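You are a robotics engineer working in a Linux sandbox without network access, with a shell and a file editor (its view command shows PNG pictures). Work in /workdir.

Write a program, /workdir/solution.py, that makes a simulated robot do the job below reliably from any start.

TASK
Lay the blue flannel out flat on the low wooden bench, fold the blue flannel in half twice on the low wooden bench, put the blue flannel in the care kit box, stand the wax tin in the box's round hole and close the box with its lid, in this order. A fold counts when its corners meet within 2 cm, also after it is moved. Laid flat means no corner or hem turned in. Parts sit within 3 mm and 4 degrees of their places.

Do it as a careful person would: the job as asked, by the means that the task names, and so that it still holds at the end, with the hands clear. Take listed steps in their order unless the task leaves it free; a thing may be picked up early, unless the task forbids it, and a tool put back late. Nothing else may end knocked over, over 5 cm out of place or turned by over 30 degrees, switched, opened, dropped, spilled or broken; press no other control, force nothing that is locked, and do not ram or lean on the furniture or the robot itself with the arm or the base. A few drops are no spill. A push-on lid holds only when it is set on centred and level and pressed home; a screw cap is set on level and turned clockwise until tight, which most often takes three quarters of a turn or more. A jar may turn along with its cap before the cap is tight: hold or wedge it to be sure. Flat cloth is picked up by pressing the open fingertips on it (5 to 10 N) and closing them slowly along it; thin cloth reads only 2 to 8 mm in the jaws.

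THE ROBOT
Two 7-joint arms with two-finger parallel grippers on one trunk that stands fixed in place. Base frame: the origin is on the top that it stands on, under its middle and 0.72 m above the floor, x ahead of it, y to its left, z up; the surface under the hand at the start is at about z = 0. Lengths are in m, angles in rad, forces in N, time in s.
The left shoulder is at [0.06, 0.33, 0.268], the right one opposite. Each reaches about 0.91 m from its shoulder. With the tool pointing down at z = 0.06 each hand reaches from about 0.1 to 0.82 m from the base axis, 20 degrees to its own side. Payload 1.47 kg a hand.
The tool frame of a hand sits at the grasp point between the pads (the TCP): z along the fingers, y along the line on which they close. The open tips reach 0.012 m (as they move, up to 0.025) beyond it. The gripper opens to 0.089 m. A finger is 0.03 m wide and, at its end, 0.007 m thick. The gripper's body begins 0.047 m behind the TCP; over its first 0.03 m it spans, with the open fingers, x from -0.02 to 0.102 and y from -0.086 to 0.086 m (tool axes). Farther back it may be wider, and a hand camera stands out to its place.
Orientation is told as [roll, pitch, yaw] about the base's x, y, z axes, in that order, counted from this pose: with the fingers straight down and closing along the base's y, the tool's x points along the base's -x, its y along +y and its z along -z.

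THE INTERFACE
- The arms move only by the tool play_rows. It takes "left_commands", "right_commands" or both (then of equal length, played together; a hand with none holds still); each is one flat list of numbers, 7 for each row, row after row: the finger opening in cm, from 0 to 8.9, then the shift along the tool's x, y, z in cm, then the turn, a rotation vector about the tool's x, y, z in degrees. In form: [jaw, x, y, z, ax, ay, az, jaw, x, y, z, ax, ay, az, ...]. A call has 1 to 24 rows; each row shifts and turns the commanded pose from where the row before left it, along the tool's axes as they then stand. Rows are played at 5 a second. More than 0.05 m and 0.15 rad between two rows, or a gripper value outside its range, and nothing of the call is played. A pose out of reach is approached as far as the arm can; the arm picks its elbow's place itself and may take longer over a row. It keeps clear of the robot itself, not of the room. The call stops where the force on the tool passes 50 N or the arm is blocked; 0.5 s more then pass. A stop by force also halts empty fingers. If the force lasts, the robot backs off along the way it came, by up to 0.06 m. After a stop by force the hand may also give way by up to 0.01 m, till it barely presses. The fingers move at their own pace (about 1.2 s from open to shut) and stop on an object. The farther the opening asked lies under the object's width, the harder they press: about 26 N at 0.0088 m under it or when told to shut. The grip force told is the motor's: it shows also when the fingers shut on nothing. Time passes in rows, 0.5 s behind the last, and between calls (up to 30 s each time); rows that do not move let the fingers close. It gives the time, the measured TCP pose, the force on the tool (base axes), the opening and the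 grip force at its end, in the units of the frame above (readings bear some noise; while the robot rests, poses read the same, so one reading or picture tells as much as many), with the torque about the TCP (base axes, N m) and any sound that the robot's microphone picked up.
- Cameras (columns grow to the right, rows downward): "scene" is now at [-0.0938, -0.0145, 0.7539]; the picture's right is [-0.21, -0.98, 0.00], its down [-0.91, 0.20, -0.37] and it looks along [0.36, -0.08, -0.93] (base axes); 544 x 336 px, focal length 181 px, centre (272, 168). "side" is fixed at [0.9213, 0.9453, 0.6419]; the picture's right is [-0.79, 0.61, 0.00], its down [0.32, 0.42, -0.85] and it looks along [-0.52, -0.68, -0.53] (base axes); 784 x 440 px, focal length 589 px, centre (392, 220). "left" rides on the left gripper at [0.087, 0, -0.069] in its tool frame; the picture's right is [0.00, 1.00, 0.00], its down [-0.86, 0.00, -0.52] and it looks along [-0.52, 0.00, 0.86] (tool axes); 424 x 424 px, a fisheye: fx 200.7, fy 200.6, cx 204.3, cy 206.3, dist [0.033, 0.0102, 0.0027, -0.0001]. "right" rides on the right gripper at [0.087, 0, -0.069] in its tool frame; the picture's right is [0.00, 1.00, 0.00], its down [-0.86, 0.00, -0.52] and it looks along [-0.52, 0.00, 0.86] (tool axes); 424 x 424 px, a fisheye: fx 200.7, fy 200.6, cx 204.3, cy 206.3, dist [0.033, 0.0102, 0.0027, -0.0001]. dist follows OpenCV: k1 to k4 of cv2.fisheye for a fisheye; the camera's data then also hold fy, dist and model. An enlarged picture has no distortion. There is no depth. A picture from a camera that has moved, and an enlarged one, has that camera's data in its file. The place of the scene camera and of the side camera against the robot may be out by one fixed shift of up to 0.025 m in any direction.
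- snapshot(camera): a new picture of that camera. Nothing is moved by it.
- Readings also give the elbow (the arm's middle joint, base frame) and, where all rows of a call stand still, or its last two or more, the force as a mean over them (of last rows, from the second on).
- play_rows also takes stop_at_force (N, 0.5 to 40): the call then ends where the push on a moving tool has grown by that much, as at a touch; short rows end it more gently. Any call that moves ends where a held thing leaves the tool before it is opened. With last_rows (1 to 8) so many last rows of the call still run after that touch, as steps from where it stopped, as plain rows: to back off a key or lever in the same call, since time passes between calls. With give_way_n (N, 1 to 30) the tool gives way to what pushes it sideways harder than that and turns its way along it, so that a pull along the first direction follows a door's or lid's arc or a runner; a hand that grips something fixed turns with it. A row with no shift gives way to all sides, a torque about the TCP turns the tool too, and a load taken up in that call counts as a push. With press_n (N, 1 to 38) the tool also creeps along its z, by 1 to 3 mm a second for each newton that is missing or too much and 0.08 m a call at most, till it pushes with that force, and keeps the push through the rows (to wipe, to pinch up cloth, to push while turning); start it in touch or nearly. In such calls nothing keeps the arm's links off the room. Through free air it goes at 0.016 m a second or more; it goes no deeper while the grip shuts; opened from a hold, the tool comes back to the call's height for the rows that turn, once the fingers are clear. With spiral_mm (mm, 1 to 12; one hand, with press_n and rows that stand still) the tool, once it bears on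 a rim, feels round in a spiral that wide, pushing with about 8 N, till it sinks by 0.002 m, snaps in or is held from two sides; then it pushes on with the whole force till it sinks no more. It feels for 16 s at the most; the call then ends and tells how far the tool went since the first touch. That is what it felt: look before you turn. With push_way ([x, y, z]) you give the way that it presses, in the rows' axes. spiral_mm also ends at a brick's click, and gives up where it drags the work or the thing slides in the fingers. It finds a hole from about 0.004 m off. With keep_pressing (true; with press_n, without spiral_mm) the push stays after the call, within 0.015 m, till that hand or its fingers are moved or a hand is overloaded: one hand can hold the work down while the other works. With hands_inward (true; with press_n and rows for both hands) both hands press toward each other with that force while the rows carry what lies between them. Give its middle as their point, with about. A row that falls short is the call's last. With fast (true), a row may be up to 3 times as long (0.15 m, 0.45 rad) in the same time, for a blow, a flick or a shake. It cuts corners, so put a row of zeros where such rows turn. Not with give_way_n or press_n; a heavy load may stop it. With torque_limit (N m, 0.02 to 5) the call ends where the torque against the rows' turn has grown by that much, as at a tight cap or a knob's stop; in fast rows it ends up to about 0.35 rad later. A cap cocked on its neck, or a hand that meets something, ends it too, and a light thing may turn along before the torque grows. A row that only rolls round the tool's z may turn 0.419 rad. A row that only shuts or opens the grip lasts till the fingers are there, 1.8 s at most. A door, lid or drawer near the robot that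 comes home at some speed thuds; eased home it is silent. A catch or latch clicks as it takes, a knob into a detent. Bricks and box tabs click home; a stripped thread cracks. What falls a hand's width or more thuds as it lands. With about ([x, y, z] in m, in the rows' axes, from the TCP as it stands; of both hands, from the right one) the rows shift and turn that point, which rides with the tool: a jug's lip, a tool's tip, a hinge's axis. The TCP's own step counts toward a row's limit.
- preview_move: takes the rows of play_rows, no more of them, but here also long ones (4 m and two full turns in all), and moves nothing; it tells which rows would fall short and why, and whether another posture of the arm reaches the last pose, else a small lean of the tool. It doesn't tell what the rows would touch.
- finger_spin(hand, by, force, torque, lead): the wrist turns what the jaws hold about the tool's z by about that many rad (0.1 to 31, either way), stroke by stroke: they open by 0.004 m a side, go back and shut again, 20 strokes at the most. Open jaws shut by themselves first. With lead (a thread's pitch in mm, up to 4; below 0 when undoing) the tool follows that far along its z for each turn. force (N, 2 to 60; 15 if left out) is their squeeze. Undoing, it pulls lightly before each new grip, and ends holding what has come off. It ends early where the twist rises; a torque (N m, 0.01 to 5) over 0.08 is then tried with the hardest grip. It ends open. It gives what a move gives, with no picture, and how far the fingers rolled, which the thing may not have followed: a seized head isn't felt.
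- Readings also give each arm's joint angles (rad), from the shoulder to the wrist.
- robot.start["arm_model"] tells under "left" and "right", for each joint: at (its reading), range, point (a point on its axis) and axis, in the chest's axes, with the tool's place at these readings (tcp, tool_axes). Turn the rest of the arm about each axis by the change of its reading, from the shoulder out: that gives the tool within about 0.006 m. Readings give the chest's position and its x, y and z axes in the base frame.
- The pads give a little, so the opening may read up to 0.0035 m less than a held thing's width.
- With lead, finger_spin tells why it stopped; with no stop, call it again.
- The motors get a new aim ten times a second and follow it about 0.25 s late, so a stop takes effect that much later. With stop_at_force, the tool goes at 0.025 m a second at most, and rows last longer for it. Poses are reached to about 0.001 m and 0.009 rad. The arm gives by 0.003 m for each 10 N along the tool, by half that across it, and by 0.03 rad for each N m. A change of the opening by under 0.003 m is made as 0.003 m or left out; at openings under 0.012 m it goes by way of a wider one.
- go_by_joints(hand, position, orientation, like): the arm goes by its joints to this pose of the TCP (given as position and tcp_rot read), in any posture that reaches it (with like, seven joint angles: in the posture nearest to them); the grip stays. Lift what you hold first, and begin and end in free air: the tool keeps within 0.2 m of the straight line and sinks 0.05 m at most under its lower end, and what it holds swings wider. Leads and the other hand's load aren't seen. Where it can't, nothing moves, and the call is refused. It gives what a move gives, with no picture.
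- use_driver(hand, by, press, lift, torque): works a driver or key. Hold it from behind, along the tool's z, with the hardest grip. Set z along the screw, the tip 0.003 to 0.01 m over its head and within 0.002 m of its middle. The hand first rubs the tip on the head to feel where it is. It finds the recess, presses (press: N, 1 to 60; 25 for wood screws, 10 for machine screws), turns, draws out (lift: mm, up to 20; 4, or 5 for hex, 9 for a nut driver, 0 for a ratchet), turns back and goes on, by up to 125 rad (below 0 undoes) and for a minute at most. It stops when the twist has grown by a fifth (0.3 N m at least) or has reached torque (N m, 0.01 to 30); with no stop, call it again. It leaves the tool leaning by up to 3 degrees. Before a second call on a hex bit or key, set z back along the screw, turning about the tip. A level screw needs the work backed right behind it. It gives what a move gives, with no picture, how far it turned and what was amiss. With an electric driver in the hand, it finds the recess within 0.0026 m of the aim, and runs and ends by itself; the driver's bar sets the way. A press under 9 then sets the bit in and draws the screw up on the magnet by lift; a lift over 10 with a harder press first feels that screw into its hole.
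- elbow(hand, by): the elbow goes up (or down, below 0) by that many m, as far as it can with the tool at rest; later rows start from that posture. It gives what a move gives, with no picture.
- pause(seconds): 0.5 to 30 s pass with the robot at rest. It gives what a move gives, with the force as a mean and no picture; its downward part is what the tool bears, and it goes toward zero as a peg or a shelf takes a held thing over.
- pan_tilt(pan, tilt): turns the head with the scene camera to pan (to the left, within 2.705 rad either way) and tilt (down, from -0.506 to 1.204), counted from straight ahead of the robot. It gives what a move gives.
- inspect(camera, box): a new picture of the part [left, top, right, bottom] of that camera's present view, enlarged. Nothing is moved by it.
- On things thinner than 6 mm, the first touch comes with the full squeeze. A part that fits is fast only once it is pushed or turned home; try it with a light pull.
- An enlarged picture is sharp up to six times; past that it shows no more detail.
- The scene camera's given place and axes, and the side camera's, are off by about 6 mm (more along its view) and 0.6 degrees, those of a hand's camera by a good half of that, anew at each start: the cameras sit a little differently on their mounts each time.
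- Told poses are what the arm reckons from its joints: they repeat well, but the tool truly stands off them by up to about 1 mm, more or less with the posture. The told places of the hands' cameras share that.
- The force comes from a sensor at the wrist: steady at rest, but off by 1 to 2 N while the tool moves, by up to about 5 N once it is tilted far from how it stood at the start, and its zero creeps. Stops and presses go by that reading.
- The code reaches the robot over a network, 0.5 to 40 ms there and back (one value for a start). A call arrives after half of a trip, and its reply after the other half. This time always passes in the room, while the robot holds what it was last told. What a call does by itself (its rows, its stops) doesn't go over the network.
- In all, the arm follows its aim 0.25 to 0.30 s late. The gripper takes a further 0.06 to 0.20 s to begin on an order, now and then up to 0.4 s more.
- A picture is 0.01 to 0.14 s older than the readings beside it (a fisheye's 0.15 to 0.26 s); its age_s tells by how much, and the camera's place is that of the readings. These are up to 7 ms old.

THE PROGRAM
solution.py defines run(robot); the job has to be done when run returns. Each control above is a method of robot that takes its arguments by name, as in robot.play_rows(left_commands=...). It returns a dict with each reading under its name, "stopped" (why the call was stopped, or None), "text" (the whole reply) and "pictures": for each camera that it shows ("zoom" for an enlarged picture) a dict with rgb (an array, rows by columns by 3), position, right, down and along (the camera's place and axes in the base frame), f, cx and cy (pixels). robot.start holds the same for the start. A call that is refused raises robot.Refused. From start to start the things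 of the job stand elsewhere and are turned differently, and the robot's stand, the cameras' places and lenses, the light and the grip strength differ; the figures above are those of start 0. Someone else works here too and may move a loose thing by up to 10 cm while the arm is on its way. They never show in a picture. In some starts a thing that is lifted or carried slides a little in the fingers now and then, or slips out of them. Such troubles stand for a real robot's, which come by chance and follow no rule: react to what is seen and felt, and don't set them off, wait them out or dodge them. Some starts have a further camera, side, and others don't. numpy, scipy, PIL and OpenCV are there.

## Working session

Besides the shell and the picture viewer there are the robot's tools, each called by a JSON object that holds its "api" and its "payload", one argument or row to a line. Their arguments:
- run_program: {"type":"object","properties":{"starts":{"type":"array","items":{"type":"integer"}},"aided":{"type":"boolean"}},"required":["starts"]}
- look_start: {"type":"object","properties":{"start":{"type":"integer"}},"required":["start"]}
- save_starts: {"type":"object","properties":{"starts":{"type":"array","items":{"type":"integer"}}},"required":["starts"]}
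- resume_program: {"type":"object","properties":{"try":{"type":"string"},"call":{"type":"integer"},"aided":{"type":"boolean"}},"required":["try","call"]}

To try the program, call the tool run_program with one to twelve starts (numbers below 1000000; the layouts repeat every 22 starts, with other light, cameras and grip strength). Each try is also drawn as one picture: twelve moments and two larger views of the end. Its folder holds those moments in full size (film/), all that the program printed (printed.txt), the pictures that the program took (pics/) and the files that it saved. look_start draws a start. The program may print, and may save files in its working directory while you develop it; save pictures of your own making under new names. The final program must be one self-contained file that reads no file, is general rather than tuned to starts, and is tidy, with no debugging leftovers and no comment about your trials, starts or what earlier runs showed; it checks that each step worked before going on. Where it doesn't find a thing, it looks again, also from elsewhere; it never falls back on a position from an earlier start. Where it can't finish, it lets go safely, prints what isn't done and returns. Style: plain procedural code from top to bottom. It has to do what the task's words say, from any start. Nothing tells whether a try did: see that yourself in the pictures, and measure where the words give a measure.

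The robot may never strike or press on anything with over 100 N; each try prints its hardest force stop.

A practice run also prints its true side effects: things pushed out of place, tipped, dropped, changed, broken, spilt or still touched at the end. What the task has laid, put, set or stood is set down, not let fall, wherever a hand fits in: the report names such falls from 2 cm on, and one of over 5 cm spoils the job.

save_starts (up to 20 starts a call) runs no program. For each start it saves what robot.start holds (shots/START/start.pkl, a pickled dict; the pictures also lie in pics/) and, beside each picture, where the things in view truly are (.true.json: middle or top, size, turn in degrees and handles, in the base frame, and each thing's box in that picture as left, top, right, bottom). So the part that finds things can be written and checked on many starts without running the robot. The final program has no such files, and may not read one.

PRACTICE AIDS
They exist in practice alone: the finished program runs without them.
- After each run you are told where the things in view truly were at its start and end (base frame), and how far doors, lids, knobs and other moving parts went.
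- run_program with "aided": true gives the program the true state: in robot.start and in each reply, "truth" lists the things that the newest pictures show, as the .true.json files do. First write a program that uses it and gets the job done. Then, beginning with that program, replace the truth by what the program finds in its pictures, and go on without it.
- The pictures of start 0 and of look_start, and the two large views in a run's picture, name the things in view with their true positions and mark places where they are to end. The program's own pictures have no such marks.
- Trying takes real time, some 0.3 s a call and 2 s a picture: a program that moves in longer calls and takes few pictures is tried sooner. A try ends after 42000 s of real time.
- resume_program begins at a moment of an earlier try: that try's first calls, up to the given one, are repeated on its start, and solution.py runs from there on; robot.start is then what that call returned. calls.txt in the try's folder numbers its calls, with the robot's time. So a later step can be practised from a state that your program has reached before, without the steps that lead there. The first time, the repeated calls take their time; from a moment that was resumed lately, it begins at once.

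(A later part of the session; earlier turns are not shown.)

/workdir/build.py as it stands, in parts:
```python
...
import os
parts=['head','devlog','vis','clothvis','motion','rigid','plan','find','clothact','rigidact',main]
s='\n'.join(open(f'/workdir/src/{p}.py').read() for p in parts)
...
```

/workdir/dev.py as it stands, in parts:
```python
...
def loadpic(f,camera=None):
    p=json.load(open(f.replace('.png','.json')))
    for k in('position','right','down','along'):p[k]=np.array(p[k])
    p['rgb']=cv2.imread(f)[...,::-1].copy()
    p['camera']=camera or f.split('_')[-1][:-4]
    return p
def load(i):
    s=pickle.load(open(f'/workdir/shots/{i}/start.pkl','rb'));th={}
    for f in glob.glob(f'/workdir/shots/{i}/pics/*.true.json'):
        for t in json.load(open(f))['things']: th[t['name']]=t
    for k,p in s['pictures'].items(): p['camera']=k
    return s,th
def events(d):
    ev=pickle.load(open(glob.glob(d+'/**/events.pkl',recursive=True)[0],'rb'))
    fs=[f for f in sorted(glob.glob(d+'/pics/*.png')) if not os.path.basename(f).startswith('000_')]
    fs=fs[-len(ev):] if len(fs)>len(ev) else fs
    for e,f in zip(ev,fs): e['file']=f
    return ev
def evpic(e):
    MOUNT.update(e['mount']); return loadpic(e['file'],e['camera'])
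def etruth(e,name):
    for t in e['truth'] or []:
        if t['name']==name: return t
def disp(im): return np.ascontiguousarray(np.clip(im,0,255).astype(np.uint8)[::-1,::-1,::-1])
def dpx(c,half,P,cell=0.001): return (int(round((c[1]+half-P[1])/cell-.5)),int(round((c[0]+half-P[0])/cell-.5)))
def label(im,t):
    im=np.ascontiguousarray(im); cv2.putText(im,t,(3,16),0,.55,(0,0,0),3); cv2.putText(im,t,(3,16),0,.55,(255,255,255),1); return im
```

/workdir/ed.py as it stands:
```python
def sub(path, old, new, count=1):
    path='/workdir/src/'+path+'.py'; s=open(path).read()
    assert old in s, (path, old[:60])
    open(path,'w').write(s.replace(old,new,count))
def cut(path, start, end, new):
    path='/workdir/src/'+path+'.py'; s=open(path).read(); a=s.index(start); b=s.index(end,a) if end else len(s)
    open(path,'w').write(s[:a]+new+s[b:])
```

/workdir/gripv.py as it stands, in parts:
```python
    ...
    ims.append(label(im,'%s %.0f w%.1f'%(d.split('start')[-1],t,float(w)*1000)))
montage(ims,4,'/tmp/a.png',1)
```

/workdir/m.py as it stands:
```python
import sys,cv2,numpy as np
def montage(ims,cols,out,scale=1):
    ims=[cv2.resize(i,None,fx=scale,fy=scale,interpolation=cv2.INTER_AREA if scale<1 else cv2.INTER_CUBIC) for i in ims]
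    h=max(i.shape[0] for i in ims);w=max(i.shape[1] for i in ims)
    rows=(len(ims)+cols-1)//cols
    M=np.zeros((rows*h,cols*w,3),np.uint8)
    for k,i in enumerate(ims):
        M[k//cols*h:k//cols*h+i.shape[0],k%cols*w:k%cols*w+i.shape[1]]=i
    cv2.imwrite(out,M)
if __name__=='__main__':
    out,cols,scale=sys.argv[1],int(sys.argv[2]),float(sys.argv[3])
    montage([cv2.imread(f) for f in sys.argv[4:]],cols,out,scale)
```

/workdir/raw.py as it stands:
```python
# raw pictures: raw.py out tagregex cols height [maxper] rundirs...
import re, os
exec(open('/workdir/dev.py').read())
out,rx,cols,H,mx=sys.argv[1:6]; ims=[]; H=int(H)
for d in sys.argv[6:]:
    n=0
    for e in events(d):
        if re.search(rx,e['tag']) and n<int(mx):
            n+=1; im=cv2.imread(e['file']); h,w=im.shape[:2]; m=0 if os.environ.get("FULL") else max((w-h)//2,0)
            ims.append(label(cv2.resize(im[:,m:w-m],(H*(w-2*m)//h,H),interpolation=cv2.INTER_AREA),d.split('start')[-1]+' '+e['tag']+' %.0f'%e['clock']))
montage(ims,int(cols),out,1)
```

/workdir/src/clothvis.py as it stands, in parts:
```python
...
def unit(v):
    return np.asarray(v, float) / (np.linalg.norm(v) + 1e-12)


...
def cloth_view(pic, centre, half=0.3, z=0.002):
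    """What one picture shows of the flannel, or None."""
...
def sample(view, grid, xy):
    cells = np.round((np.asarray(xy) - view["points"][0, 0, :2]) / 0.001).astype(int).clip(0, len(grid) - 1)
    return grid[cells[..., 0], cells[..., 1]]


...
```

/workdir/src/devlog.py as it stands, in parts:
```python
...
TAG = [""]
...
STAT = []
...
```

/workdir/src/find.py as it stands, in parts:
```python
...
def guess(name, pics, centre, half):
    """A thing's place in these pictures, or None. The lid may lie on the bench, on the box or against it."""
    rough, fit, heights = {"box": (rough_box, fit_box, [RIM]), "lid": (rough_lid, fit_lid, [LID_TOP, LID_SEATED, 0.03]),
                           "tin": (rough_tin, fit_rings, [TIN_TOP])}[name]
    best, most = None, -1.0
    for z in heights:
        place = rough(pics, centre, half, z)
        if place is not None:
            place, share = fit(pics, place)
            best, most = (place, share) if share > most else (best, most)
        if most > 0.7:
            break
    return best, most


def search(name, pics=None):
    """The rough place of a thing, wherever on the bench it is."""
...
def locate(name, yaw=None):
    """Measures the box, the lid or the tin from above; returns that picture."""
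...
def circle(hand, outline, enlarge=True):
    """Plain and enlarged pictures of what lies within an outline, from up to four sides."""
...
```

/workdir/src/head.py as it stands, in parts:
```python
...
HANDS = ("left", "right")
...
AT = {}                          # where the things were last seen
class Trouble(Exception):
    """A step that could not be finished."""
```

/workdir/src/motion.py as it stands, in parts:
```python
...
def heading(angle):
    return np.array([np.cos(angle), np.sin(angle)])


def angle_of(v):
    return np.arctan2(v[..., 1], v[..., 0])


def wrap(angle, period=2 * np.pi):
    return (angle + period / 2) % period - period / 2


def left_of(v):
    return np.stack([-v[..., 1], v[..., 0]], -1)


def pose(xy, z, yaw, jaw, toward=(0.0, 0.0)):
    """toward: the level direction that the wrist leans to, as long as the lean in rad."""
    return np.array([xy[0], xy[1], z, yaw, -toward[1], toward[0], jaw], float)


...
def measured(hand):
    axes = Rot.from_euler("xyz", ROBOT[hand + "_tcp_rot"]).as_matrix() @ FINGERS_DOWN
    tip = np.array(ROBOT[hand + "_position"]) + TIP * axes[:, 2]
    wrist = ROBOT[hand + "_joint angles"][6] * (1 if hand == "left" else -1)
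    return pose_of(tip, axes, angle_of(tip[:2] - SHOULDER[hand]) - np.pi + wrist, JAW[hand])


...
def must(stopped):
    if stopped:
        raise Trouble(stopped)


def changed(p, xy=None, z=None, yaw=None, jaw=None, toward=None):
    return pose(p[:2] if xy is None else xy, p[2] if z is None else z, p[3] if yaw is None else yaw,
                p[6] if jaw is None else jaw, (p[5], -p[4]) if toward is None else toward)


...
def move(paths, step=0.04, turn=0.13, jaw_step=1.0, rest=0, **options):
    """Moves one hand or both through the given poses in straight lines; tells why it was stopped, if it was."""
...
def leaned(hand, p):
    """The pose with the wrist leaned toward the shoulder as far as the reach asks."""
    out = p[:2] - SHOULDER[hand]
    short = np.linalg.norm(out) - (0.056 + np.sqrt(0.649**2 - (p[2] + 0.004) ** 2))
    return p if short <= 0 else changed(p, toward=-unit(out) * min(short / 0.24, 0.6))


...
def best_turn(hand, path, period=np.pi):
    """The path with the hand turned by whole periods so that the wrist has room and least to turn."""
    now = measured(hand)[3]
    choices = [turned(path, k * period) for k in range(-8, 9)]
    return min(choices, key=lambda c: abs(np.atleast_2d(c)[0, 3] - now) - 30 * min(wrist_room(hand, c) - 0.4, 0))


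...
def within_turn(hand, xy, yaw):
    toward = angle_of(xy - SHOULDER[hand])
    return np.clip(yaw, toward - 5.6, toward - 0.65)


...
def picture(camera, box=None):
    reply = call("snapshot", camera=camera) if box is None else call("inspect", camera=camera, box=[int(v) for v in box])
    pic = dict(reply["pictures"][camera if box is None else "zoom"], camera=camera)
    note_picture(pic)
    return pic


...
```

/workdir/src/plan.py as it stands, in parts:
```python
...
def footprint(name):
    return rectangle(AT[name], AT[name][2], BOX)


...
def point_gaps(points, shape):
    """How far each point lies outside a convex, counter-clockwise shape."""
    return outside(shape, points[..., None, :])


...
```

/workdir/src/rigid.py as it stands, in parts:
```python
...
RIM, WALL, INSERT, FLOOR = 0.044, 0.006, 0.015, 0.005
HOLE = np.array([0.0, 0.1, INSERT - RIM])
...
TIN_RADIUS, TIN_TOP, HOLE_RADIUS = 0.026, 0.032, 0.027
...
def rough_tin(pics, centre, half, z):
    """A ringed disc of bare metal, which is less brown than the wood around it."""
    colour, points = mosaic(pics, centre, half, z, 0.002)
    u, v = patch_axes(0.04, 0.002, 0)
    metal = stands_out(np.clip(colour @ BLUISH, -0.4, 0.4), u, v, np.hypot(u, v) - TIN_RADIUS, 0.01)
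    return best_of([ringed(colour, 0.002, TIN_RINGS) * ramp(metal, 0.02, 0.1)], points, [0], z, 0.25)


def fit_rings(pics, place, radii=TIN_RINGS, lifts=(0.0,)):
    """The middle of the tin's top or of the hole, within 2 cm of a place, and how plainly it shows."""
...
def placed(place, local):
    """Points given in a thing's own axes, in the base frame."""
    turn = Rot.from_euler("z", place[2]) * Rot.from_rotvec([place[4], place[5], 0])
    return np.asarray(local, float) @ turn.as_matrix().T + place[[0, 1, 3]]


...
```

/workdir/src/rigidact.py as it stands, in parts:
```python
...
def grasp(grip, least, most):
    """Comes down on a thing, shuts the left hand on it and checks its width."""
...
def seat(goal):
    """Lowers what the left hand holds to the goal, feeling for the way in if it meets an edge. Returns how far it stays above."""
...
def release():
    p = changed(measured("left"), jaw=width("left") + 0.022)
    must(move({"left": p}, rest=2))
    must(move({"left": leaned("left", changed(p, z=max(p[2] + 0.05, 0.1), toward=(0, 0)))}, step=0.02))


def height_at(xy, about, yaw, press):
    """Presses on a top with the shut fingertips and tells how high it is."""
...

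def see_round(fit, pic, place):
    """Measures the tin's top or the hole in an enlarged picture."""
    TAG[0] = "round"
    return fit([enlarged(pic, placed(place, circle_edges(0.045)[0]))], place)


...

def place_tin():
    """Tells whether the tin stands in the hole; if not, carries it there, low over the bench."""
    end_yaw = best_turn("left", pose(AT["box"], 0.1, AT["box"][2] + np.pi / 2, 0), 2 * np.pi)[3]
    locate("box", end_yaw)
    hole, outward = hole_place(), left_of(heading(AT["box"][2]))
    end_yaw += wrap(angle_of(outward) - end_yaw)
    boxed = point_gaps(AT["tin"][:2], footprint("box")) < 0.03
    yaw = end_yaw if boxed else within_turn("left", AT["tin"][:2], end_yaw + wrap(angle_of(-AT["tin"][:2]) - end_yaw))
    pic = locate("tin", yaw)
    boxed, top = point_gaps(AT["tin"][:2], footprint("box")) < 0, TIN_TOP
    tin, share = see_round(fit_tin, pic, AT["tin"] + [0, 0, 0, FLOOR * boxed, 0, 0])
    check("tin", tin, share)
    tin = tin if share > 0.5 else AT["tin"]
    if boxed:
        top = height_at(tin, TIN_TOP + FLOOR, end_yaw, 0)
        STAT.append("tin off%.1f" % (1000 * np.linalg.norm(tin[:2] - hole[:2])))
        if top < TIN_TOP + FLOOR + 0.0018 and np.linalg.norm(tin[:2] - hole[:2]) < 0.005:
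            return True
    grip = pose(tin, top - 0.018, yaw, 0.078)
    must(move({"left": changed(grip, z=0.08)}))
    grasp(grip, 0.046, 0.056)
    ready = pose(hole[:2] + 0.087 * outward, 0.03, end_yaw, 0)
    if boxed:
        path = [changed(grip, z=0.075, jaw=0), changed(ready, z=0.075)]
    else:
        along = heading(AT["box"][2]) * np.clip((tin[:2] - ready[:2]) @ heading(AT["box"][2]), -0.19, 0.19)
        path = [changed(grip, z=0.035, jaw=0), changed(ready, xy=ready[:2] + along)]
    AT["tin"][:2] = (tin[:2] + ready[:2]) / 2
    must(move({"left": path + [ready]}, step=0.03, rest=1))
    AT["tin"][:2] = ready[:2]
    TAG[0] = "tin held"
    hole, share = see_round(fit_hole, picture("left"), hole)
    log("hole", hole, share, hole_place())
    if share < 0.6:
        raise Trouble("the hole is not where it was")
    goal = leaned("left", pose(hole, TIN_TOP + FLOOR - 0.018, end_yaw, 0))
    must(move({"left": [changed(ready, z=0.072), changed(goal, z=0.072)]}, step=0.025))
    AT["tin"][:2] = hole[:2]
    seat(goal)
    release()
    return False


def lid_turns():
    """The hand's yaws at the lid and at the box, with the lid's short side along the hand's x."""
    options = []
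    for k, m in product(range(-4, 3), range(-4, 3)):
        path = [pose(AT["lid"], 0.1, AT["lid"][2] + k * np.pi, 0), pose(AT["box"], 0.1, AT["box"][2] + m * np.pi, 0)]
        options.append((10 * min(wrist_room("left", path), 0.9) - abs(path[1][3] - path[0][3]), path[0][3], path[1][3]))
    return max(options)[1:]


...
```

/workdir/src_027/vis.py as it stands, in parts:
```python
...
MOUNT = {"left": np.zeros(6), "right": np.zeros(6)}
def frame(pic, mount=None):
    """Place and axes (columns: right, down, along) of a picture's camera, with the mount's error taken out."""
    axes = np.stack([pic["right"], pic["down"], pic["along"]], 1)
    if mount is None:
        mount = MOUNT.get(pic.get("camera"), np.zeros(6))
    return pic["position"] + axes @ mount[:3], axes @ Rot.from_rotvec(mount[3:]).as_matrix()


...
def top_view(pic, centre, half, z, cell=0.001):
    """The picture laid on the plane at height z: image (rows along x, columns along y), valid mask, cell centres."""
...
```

```bash
cd /workdir && python3 - <<'E'
from ed import *
sub('rigid','points, [0], z, 0.25)','points, [0], z, 0.33)')
sub('find','(rough_tin, fit_rings, [TIN_TOP])','(rough_tin, fit_rings, [TIN_TOP, TIN_TOP + 0.01])')
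cut('rigidact','def see_round','def lid_turns','''def place_tin():
    """Tells whether the tin stands in the hole; if not, carries it there, low over the bench."""
    end_yaw = best_turn("left", pose(AT["box"], 0.1, AT["box"][2] + np.pi / 2, 0), 2 * np.pi)[3]
    locate("box", end_yaw)
    hole, outward = placed(AT["box"], HOLE), left_of(heading(AT["box"][2]))
    end_yaw += wrap(angle_of(outward) - end_yaw)
    boxed = point_gaps(AT["tin"][:2], footprint("box")) < 0.03
    yaw = end_yaw if boxed else within_turn("left", AT["tin"][:2], end_yaw + wrap(angle_of(-AT["tin"][:2]) - end_yaw))
    locate("tin", yaw)
    tin, top = AT["tin"][:2].copy(), TIN_TOP
    boxed = point_gaps(tin, footprint("box")) < 0
    if boxed:
        top = height_at(tin, TIN_TOP + FLOOR, end_yaw, 0)
        STAT.append("tin off%.1f" % (1000 * np.linalg.norm(tin - hole[:2])))
        if top < TIN_TOP + FLOOR + 0.0015 and np.linalg.norm(tin - hole[:2]) < 0.012:
            return True
    grip = pose(tin, top - 0.014 - 0.005 * (not boxed), yaw, 0.078)
    must(move({"left": changed(grip, z=0.08)}))
    grasp(grip, 0.046, 0.056)
    ready = pose(hole[:2] + 0.087 * outward, 0.03, end_yaw, 0)
    if boxed:
        path = [changed(grip, z=0.07, jaw=0), changed(ready, z=0.07)]
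    else:
        along = heading(AT["box"][2]) * np.clip((tin - ready[:2]) @ heading(AT["box"][2]), -0.19, 0.19)
        path = [changed(grip, z=0.03, jaw=0), changed(ready, xy=ready[:2] + along)]
    AT["tin"][:2] = (tin + ready[:2]) / 2
    must(move({"left": path + [ready]}, step=0.03, rest=1))
    AT["tin"][:2] = ready[:2]
    TAG[0] = "tin held"
    pic, hand = picture("left"), measured("left")
    held, plain = fit_rings([pic], np.r_[hand[:2], 0, hand[2] + top - grip[2]], lifts=np.arange(-0.008, 0.005, 0.002))
    hole, plainer = fit_rings([pic], np.r_[hole[:2], 0, INSERT], (HOLE_RADIUS,))
    foot = held[3] - TIN_TOP - hand[2]
    STAT.append("held x%.1f z%.1f s%.2f/%.2f" % ((held[:2] - hand[:2]) @ outward * 1000, foot * 1000, plain, plainer))
    if min(plain, plainer) < 0.5 or np.linalg.norm(held[:2] - hand[:2]) > 0.008:
        raise Trouble("the tin has slid in the fingers")
    goal = leaned("left", pose(hole[:2] + hand[:2] - held[:2], FLOOR - foot, hand[3], 0))
    must(move({"left": [changed(p, z=RIM + 0.005 - foot) for p in (ready, goal)]}, step=0.025))
    AT["tin"][:2] = hole[:2]
    seat(goal)
    release()
    return False


''')
E
cat > cornerset.py <<'E'
# caches every look round the flannel of some runs: python3 cornerset.py 028
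exec(open('/workdir/dev.py').read())
log=lambda *a:None
out=[]
for d in sorted(glob.glob(f'runs/{sys.argv[1]}_start*'),key=lambda d:int(d.split('start')[1])):
    ev=events(d); k=0; first=True
    b=[etruth(e,'care kit box') for e in ev if etruth(e,'care kit box')][0]; AT['box']=np.r_[b['centre'][:2],np.radians(b['yaw']),RIM,0,0]
    groups=[]; cur=[]
    for a,c in zip(ev,ev[1:]):
        if a['tag']=='survey' and c['tag']=='close':
            if cur and (a['clock']-cur[-1][0]['clock']>7 or a['camera']!=cur[-1][0]['camera']): groups.append(cur); cur=[]
            cur.append((a,c))
    if cur: groups.append(cur)
    for g in groups:
        t=[etruth(e,'blue flannel') for p in g for e in p if etruth(e,'blue flannel')]
        if not t: continue
        t=t[-1]; cam=g[0][0]['camera']
        later=[e for e in ev if e['mount'][cam].any()]
        def vw(e):
            p=evpic(e)
            if later: MOUNT[cam]=later[0]['mount'][cam]
            v=cloth_view(p,np.array(t['centre'][:2]),0.32)
            return v and dict(outline=v['outline'].astype(np.float32),whole=v['whole'],area=v['area'],eye=frame(p)[0],file=e['file'],rim=sample(v,v['rim'],v['outline']))
        hands=g[0][0]['pose']; held=[h for h in HANDS if h!=cam and hands[h][6]==0]
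        out.append(dict(run=d.split('/')[1],clock=g[0][0]['clock'],camera=cam,truth=np.array(t['own_corners']),centre=np.array(t['centre'][:2]),open=t['lies_open'],held=hands[held[0]] if held else None,
            mount=MOUNT[cam].copy() if not later else later[0]['mount'][cam],box=AT['box'],plain=[v for v in (vw(a) for a,c in g) if v],close=[v for v in (vw(c) for a,c in g) if v]))
pickle.dump(out,open(f'/workdir/corners{sys.argv[1]}.pkl','wb')); print(len(out))
E
time python3 cornerset.py 028
```

```text
71
real	0m42.939s
user	0m41.716s
sys	0m3.584s
```

```bash
cd /workdir && cat > cview.py <<'E'
# top views of cached looks: cview.py file size cols idx...
exec(open('/workdir/dev.py').read())
log=lambda *a:None
S=pickle.load(open(sys.argv[1],'rb')); size,cols=int(sys.argv[2]),int(sys.argv[3]); ims=[]
for i in map(int,sys.argv[4:]):
    s=S[i]; MOUNT[s['camera']]=s['mount']
    vs=s['close'] or s['plain']; v=max(vs,key=lambda v:v['area']*(1+v['whole'])); c=(v['outline'].min(0)+v['outline'].max(0))/2; half=.21; cell=2*half/size
    im=disp(top_view(loadpic(v['file'],s['camera']),c,half,0.002,cell)[0]*1.15)
    for k,p in enumerate(s['truth']):
        q=dpx(c,half,p,cell); cv2.circle(im,q,4,(0,0,255) if p[2]<.004 else (0,255,255),1); cv2.putText(im,str(k),(q[0]+5,q[1]-5),0,.45,(255,255,255),1)
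    ims.append(label(im,'%d %s %.0f %s'%(i,s['run'][9:],s['clock'],s['camera'][0]+('H' if s['held'] is not None else ''))))
montage(ims,cols,'/tmp/a.png',1)
E
python3 - <<'E'
import pickle
S=pickle.load(open('/workdir/corners028.pkl','rb'))
print([i for i,s in enumerate(S) if s['held'] is None and s['clock']<50])
print([i for i,s in enumerate(S) if s['held'] is None and s['clock']>50])
print([i for i,s in enumerate(S) if s['held'] is not None and s['clock']<110])
print([i for i,s in enumerate(S) if s['held'] is not None and s['clock']>110])
E
python3 cview.py corners028.pkl 330 4 $(python3 -c "
import pickle
S=pickle.load(open('/workdir/corners028.pkl','rb'))
print(*[i for i,s in enumerate(S) if s['held'] is None and s['clock']<50])")
```

```text
[0, 5, 12, 19, 30, 35, 37, 40, 46, 54, 63, 68]
[2, 7, 10, 14, 16, 17, 18, 20, 21, 23, 25, 26, 28, 32, 34, 39, 42, 44, 48, 50, 52, 55, 57, 59, 61, 65, 67, 70]
[1, 6, 13, 31, 36, 38, 41, 47, 56, 64, 69]
[3, 4, 8, 9, 11, 15, 22, 24, 27, 29, 33, 43, 45, 49, 51, 53, 58, 60, 62, 66]
```

View /tmp/a.png

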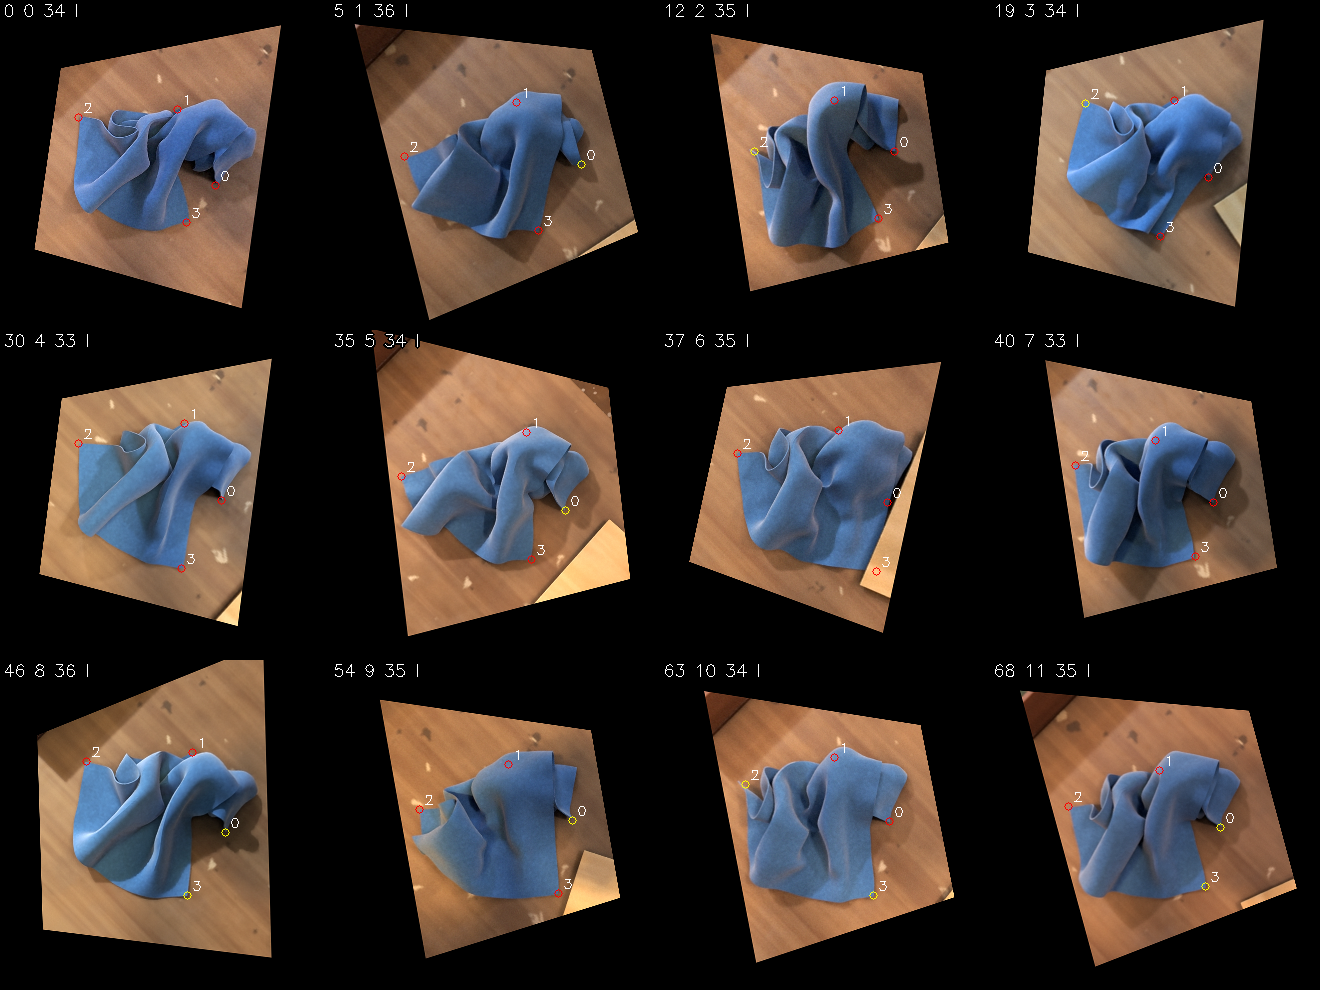

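```bash
cd /workdir && python3 cview.py corners028.pkl 300 5 1 6 13 31 36 38 41 47 56 64 69 3 4 8 9 11 15 22 24 27 && cp /tmp/a.png /tmp/b.png && python3 cview.py corners028.pkl 260 6 2 7 10 14 16 17 18 23 25 26 28 32 34 39 42 44 48 50 52 57 59 61 65 67
```

```text
(no output)
```

View /tmp/b.png

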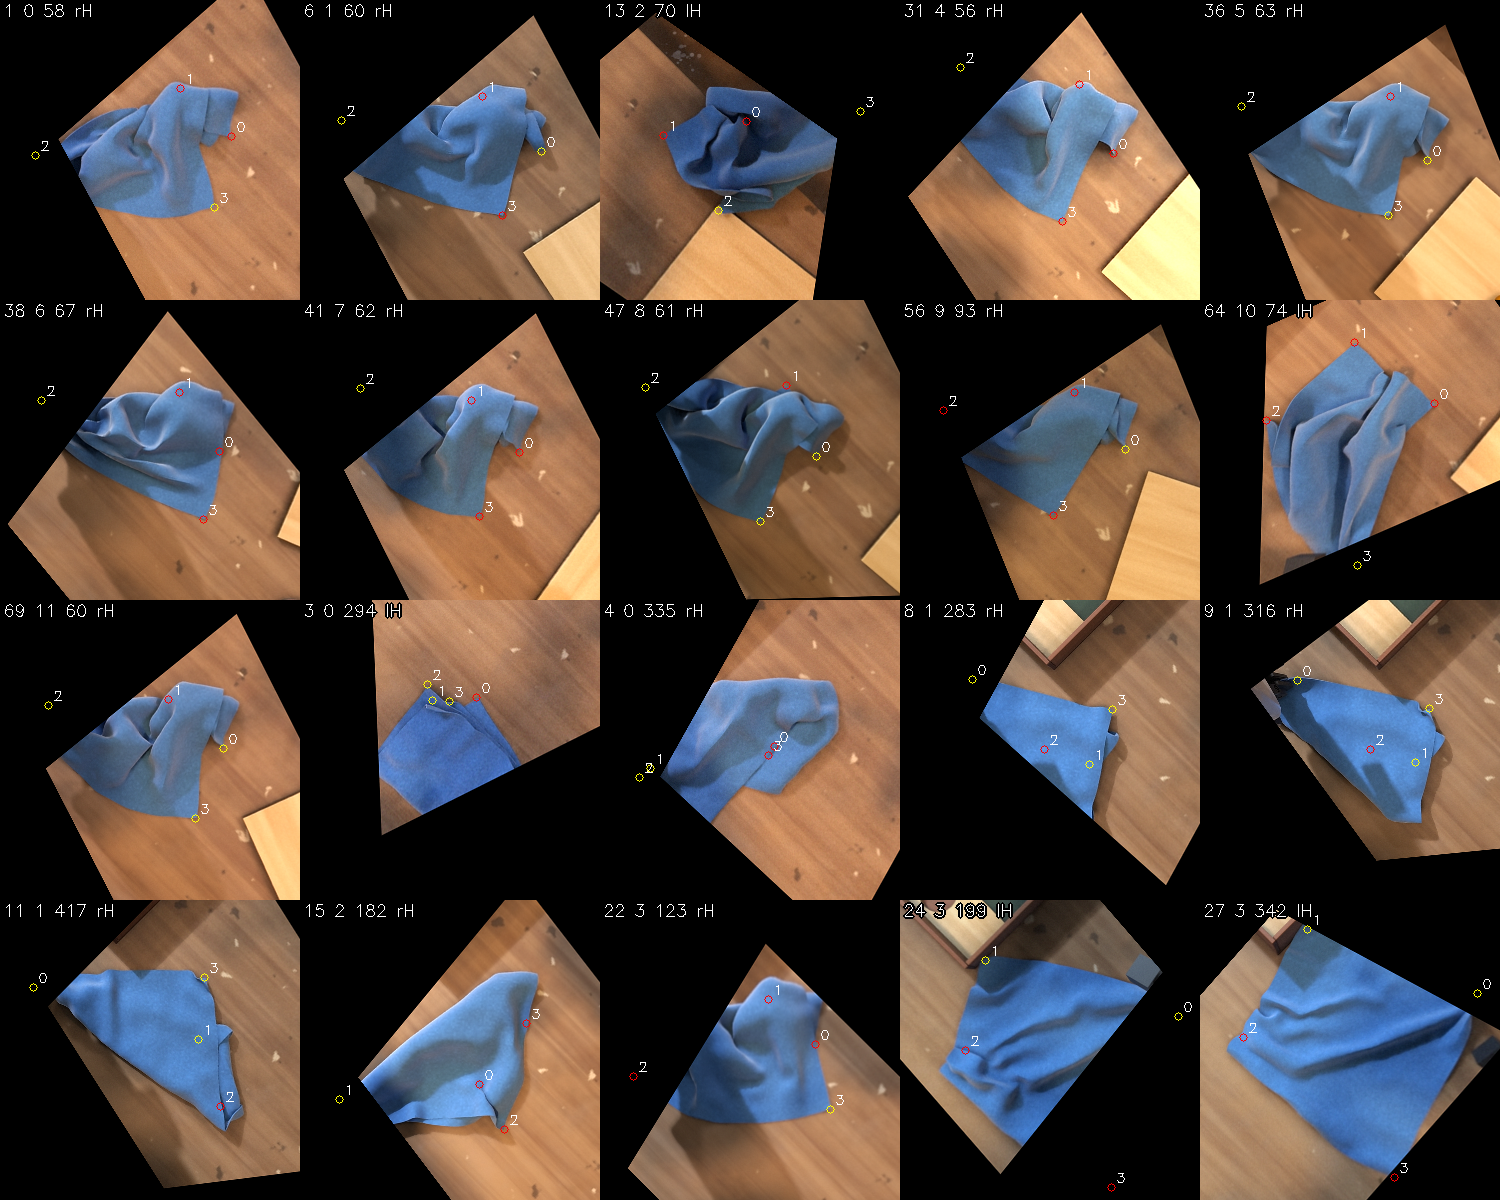

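View /tmp/a.png

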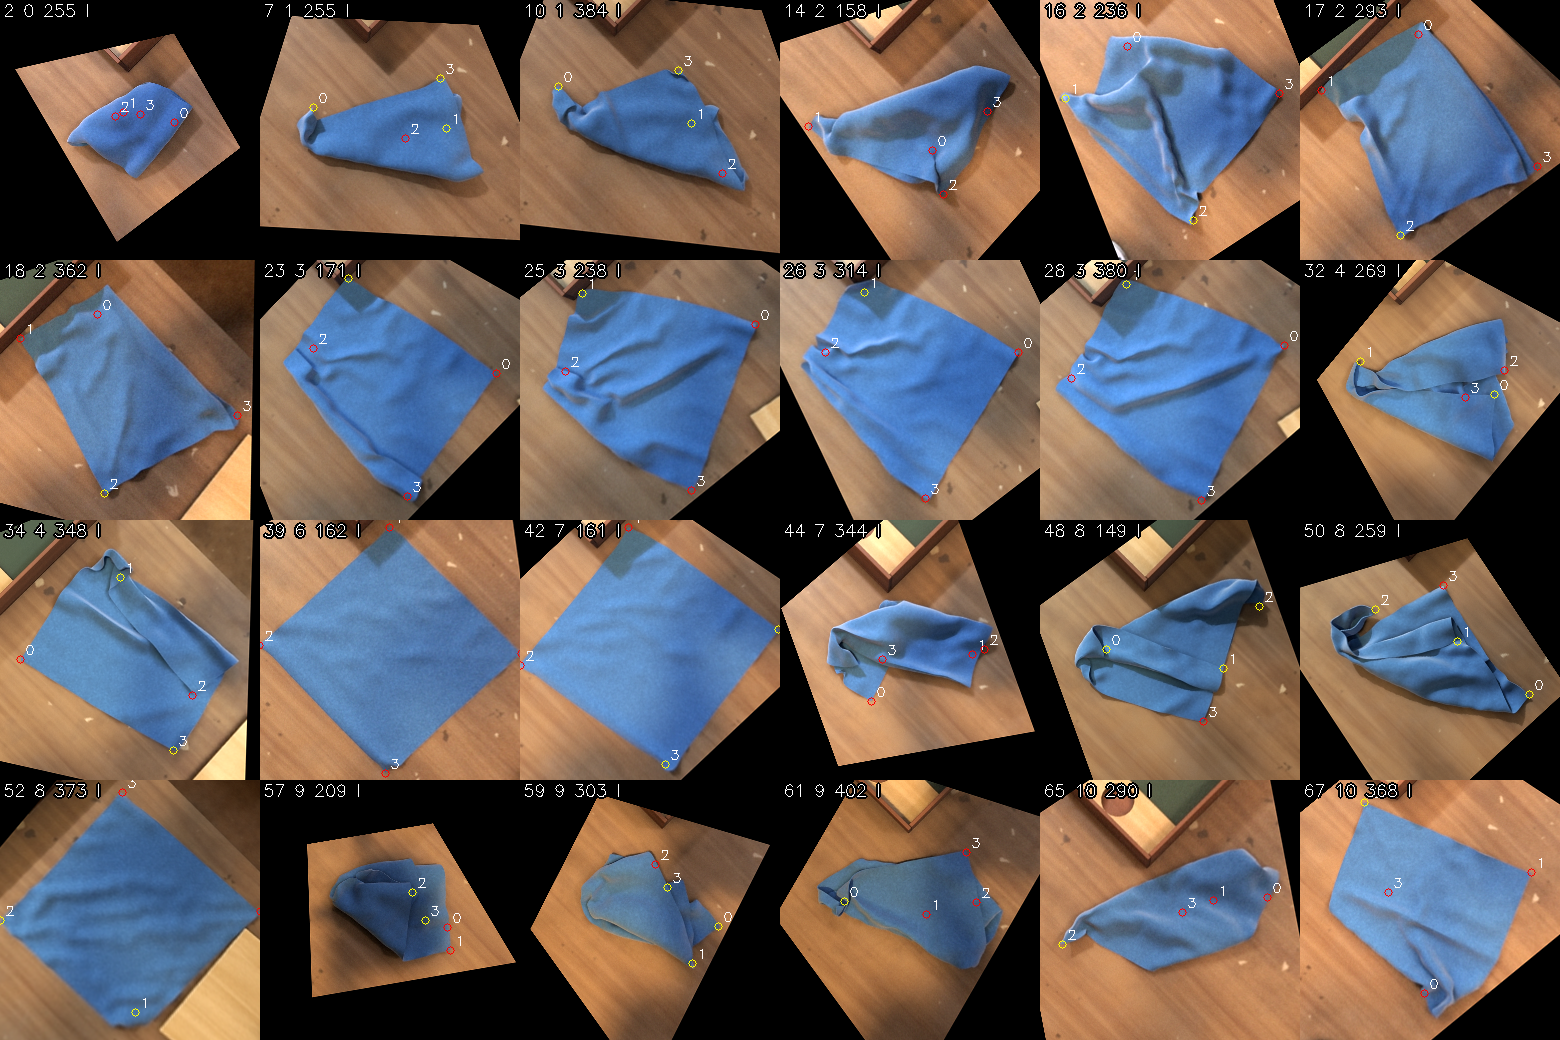

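```bash
cd /workdir && cat > folderr.py <<'E'
# signed errors of first folds: folderr.py 028
exec(open('/workdir/dev.py').read())
import re,ast
for d in sorted(glob.glob(f'runs/{sys.argv[1]}_start*'),key=lambda d:int(d.split('start')[1])):
    flat=None
    for l in open(d+'/log.txt'):
        m=re.search(r'seen (\w+) true (\[\[.*\]\])',l)
        if not m: continue
        oc=np.array(ast.literal_eval(m[2]))
        if flat is not None:
            pairs=min(([(0,1),(3,2)],[(0,3),(1,2)]),key=lambda ps:sum(np.linalg.norm(oc[a]-oc[b]) for a,b in ps))
            if max(np.linalg.norm(oc[a]-oc[b]) for a,b in pairs)<.05:
                if sum(oc[a,2]-oc[b,2] for a,b in pairs)<0: pairs=[(b,a) for a,b in pairs]
                along=unit(oc[pairs[0][0],:2]-oc[pairs[1][0],:2]); n=left_of(along)
                ev=[e for e in events(d) if abs(e['clock']-float(l[1:7]))<.3 and etruth(e,'blue flannel')]
                c=np.array(etruth(ev[-1],'blue flannel')['centre'][:2]); n*=np.sign(n@(oc[:,:2].mean(0)-c))
                print(d[9:],l[1:7],'top beyond bottom',[round(1000*(oc[a,:2]-oc[b,:2])@n) for a,b in pairs],'outward',[round(s*1000*(oc[a,:2]-oc[b,:2])@along) for s,(a,b) in zip((1,-1),pairs)],'z',[(int(oc[a,2]*1000),int(oc[b,2]*1000)) for a,b in pairs],'flat z',(flat[:,2]*1000).astype(int))
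        flat=oc if m[1]=='0' else None
E
python3 folderr.py 028; FULL=1 python3 raw.py /tmp/a.png "fold (pinched|top|landed)" 3 280 6 runs/028_start6 runs/028_start0
```

```text
start0  173.3 top beyond bottom [17, 2] outward [18, -5] z [(14, 1), (3, 1)] flat z [ 5  2  1 13]
start1  170.2 top beyond bottom [5, -4] outward [5, -6] z [(9, 5), (6, 5)] flat z [1 2 1 1]
start4  185.7 top beyond bottom [3, 2] outward [6, -7] z [(8, 5), (5, 4)] flat z [1 2 1 1]
start5  224.7 top beyond bottom [3, 2] outward [7, -3] z [(11, 1), (9, 4)] flat z [2 2 1 9]
start6  335.3 top beyond bottom [7, 9] outward [-5, 4] z [(5, 2), (4, 1)] flat z [1 1 3 2]
start7  279.9 top beyond bottom [-6, 11] outward [-15, 6] z [(15, 1), (1, 1)] flat z [ 4  2  1 14]
start10  207.4 top beyond bottom [3, 3] outward [-1, 2] z [(6, 5), (7, 5)] flat z [1 1 1 1]
start11  166.1 top beyond bottom [-1, 8] outward [-5, 7] z [(3, 1), (1, 1)] flat z [3 2 1 2]
start11  403.1 top beyond bottom [1, 9] outward [-3, 5] z [(3, 1), (1, 1)] flat z [1 3 1 1]
```

View /tmp/a.png

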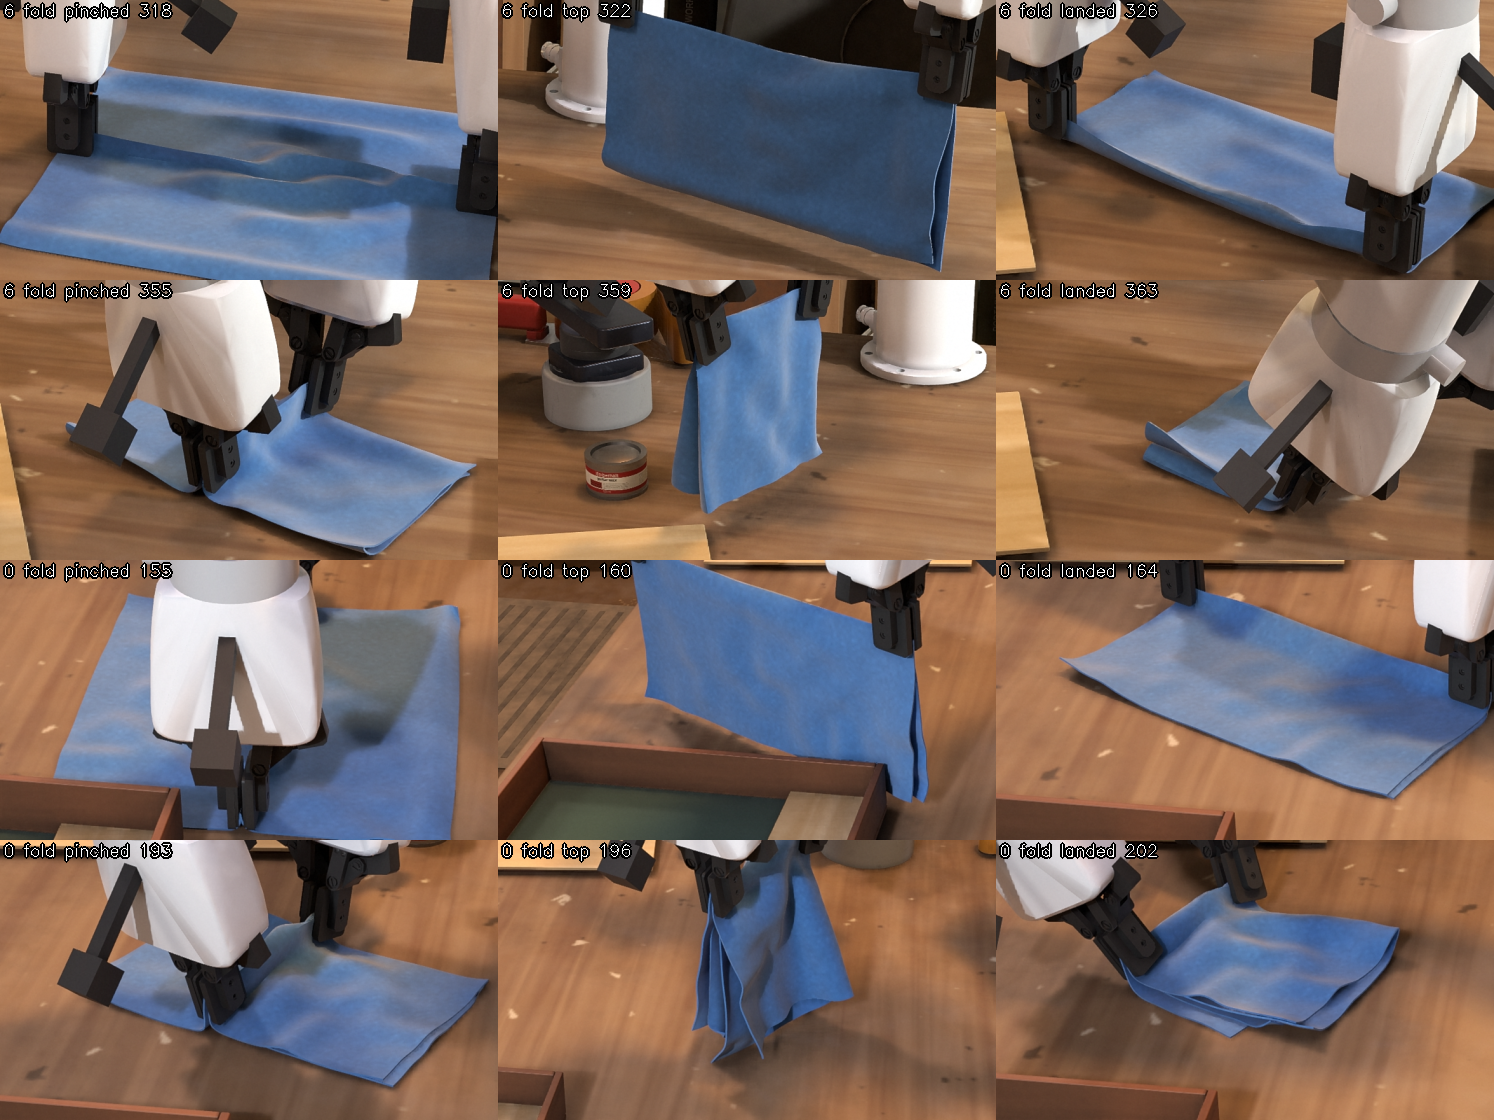

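```bash
cd /workdir && cat > curl.py <<'E'
# crops of raised corners in nearly flat states: curl.py 028
exec(open('/workdir/dev.py').read())
ims=[]
for d in sorted(glob.glob(f'runs/{sys.argv[1]}_start*'),key=lambda d:int(d.split('start')[1])):
    row=[]
    for e in events(d):
        t=etruth(e,'blue flannel')
        if e['tag']=='zoom' and t and t['lies_open']>.87:
            oc=np.array(t['own_corners']); row.append('%.0fs %s'%(e['clock'],(oc[:,2]*1000).astype(int)))
            for k in np.flatnonzero(oc[:,2]>0.0075):
                im=disp(top_view(evpic(e),oc[k],.04,0.002,.08/170)[0]*1.2); cv2.circle(im,(85,85),3,(0,0,255),1)
                ims.append(label(im,'%s %.0f c%d z%d'%(d.split('start')[1],e['clock'],k,oc[k,2]*1000)))
    print(d[9:],*row)
montage(ims[:32],8,'/tmp/a.png',1)
E
python3 curl.py 028
```

```text
start0 112s [ 5  2  1 13] 135s [ 5  2  1 13]
start1 108s [1 2 1 1] 128s [1 2 1 1]
start2
start3
start4 106s [3 2 1 4] 126s [3 2 1 3] 146s [1 2 1 1]
start5 116s [ 2  2  1 15] 138s [ 2  2  1 15] 160s [2 2 1 9]
start6 119s [1 2 5 1] 138s [1 2 3 1] 157s [1 2 3 1] 223s [1 1 4 2] 243s [1 1 2 2] 263s [1 1 3 2] 300s [1 1 3 2]
start7 113s [ 4  2  1 15] 138s [ 4  2  1 14] 158s [ 4  3  1 14] 222s [ 4  3  1 13] 243s [ 4  2  1 14]
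start8 336s [8 4 5 1] 354s [6 3 5 1] 371s [1 4 5 1]
start9
start10 120s [1 1 1 1] 143s [1 1 1 1] 165s [1 1 1 1]
start11 108s [2 2 1 3] 128s [3 2 1 2] 326s [1 2 2 2] 346s [1 3 1 1] 366s [1 3 1 1]
```

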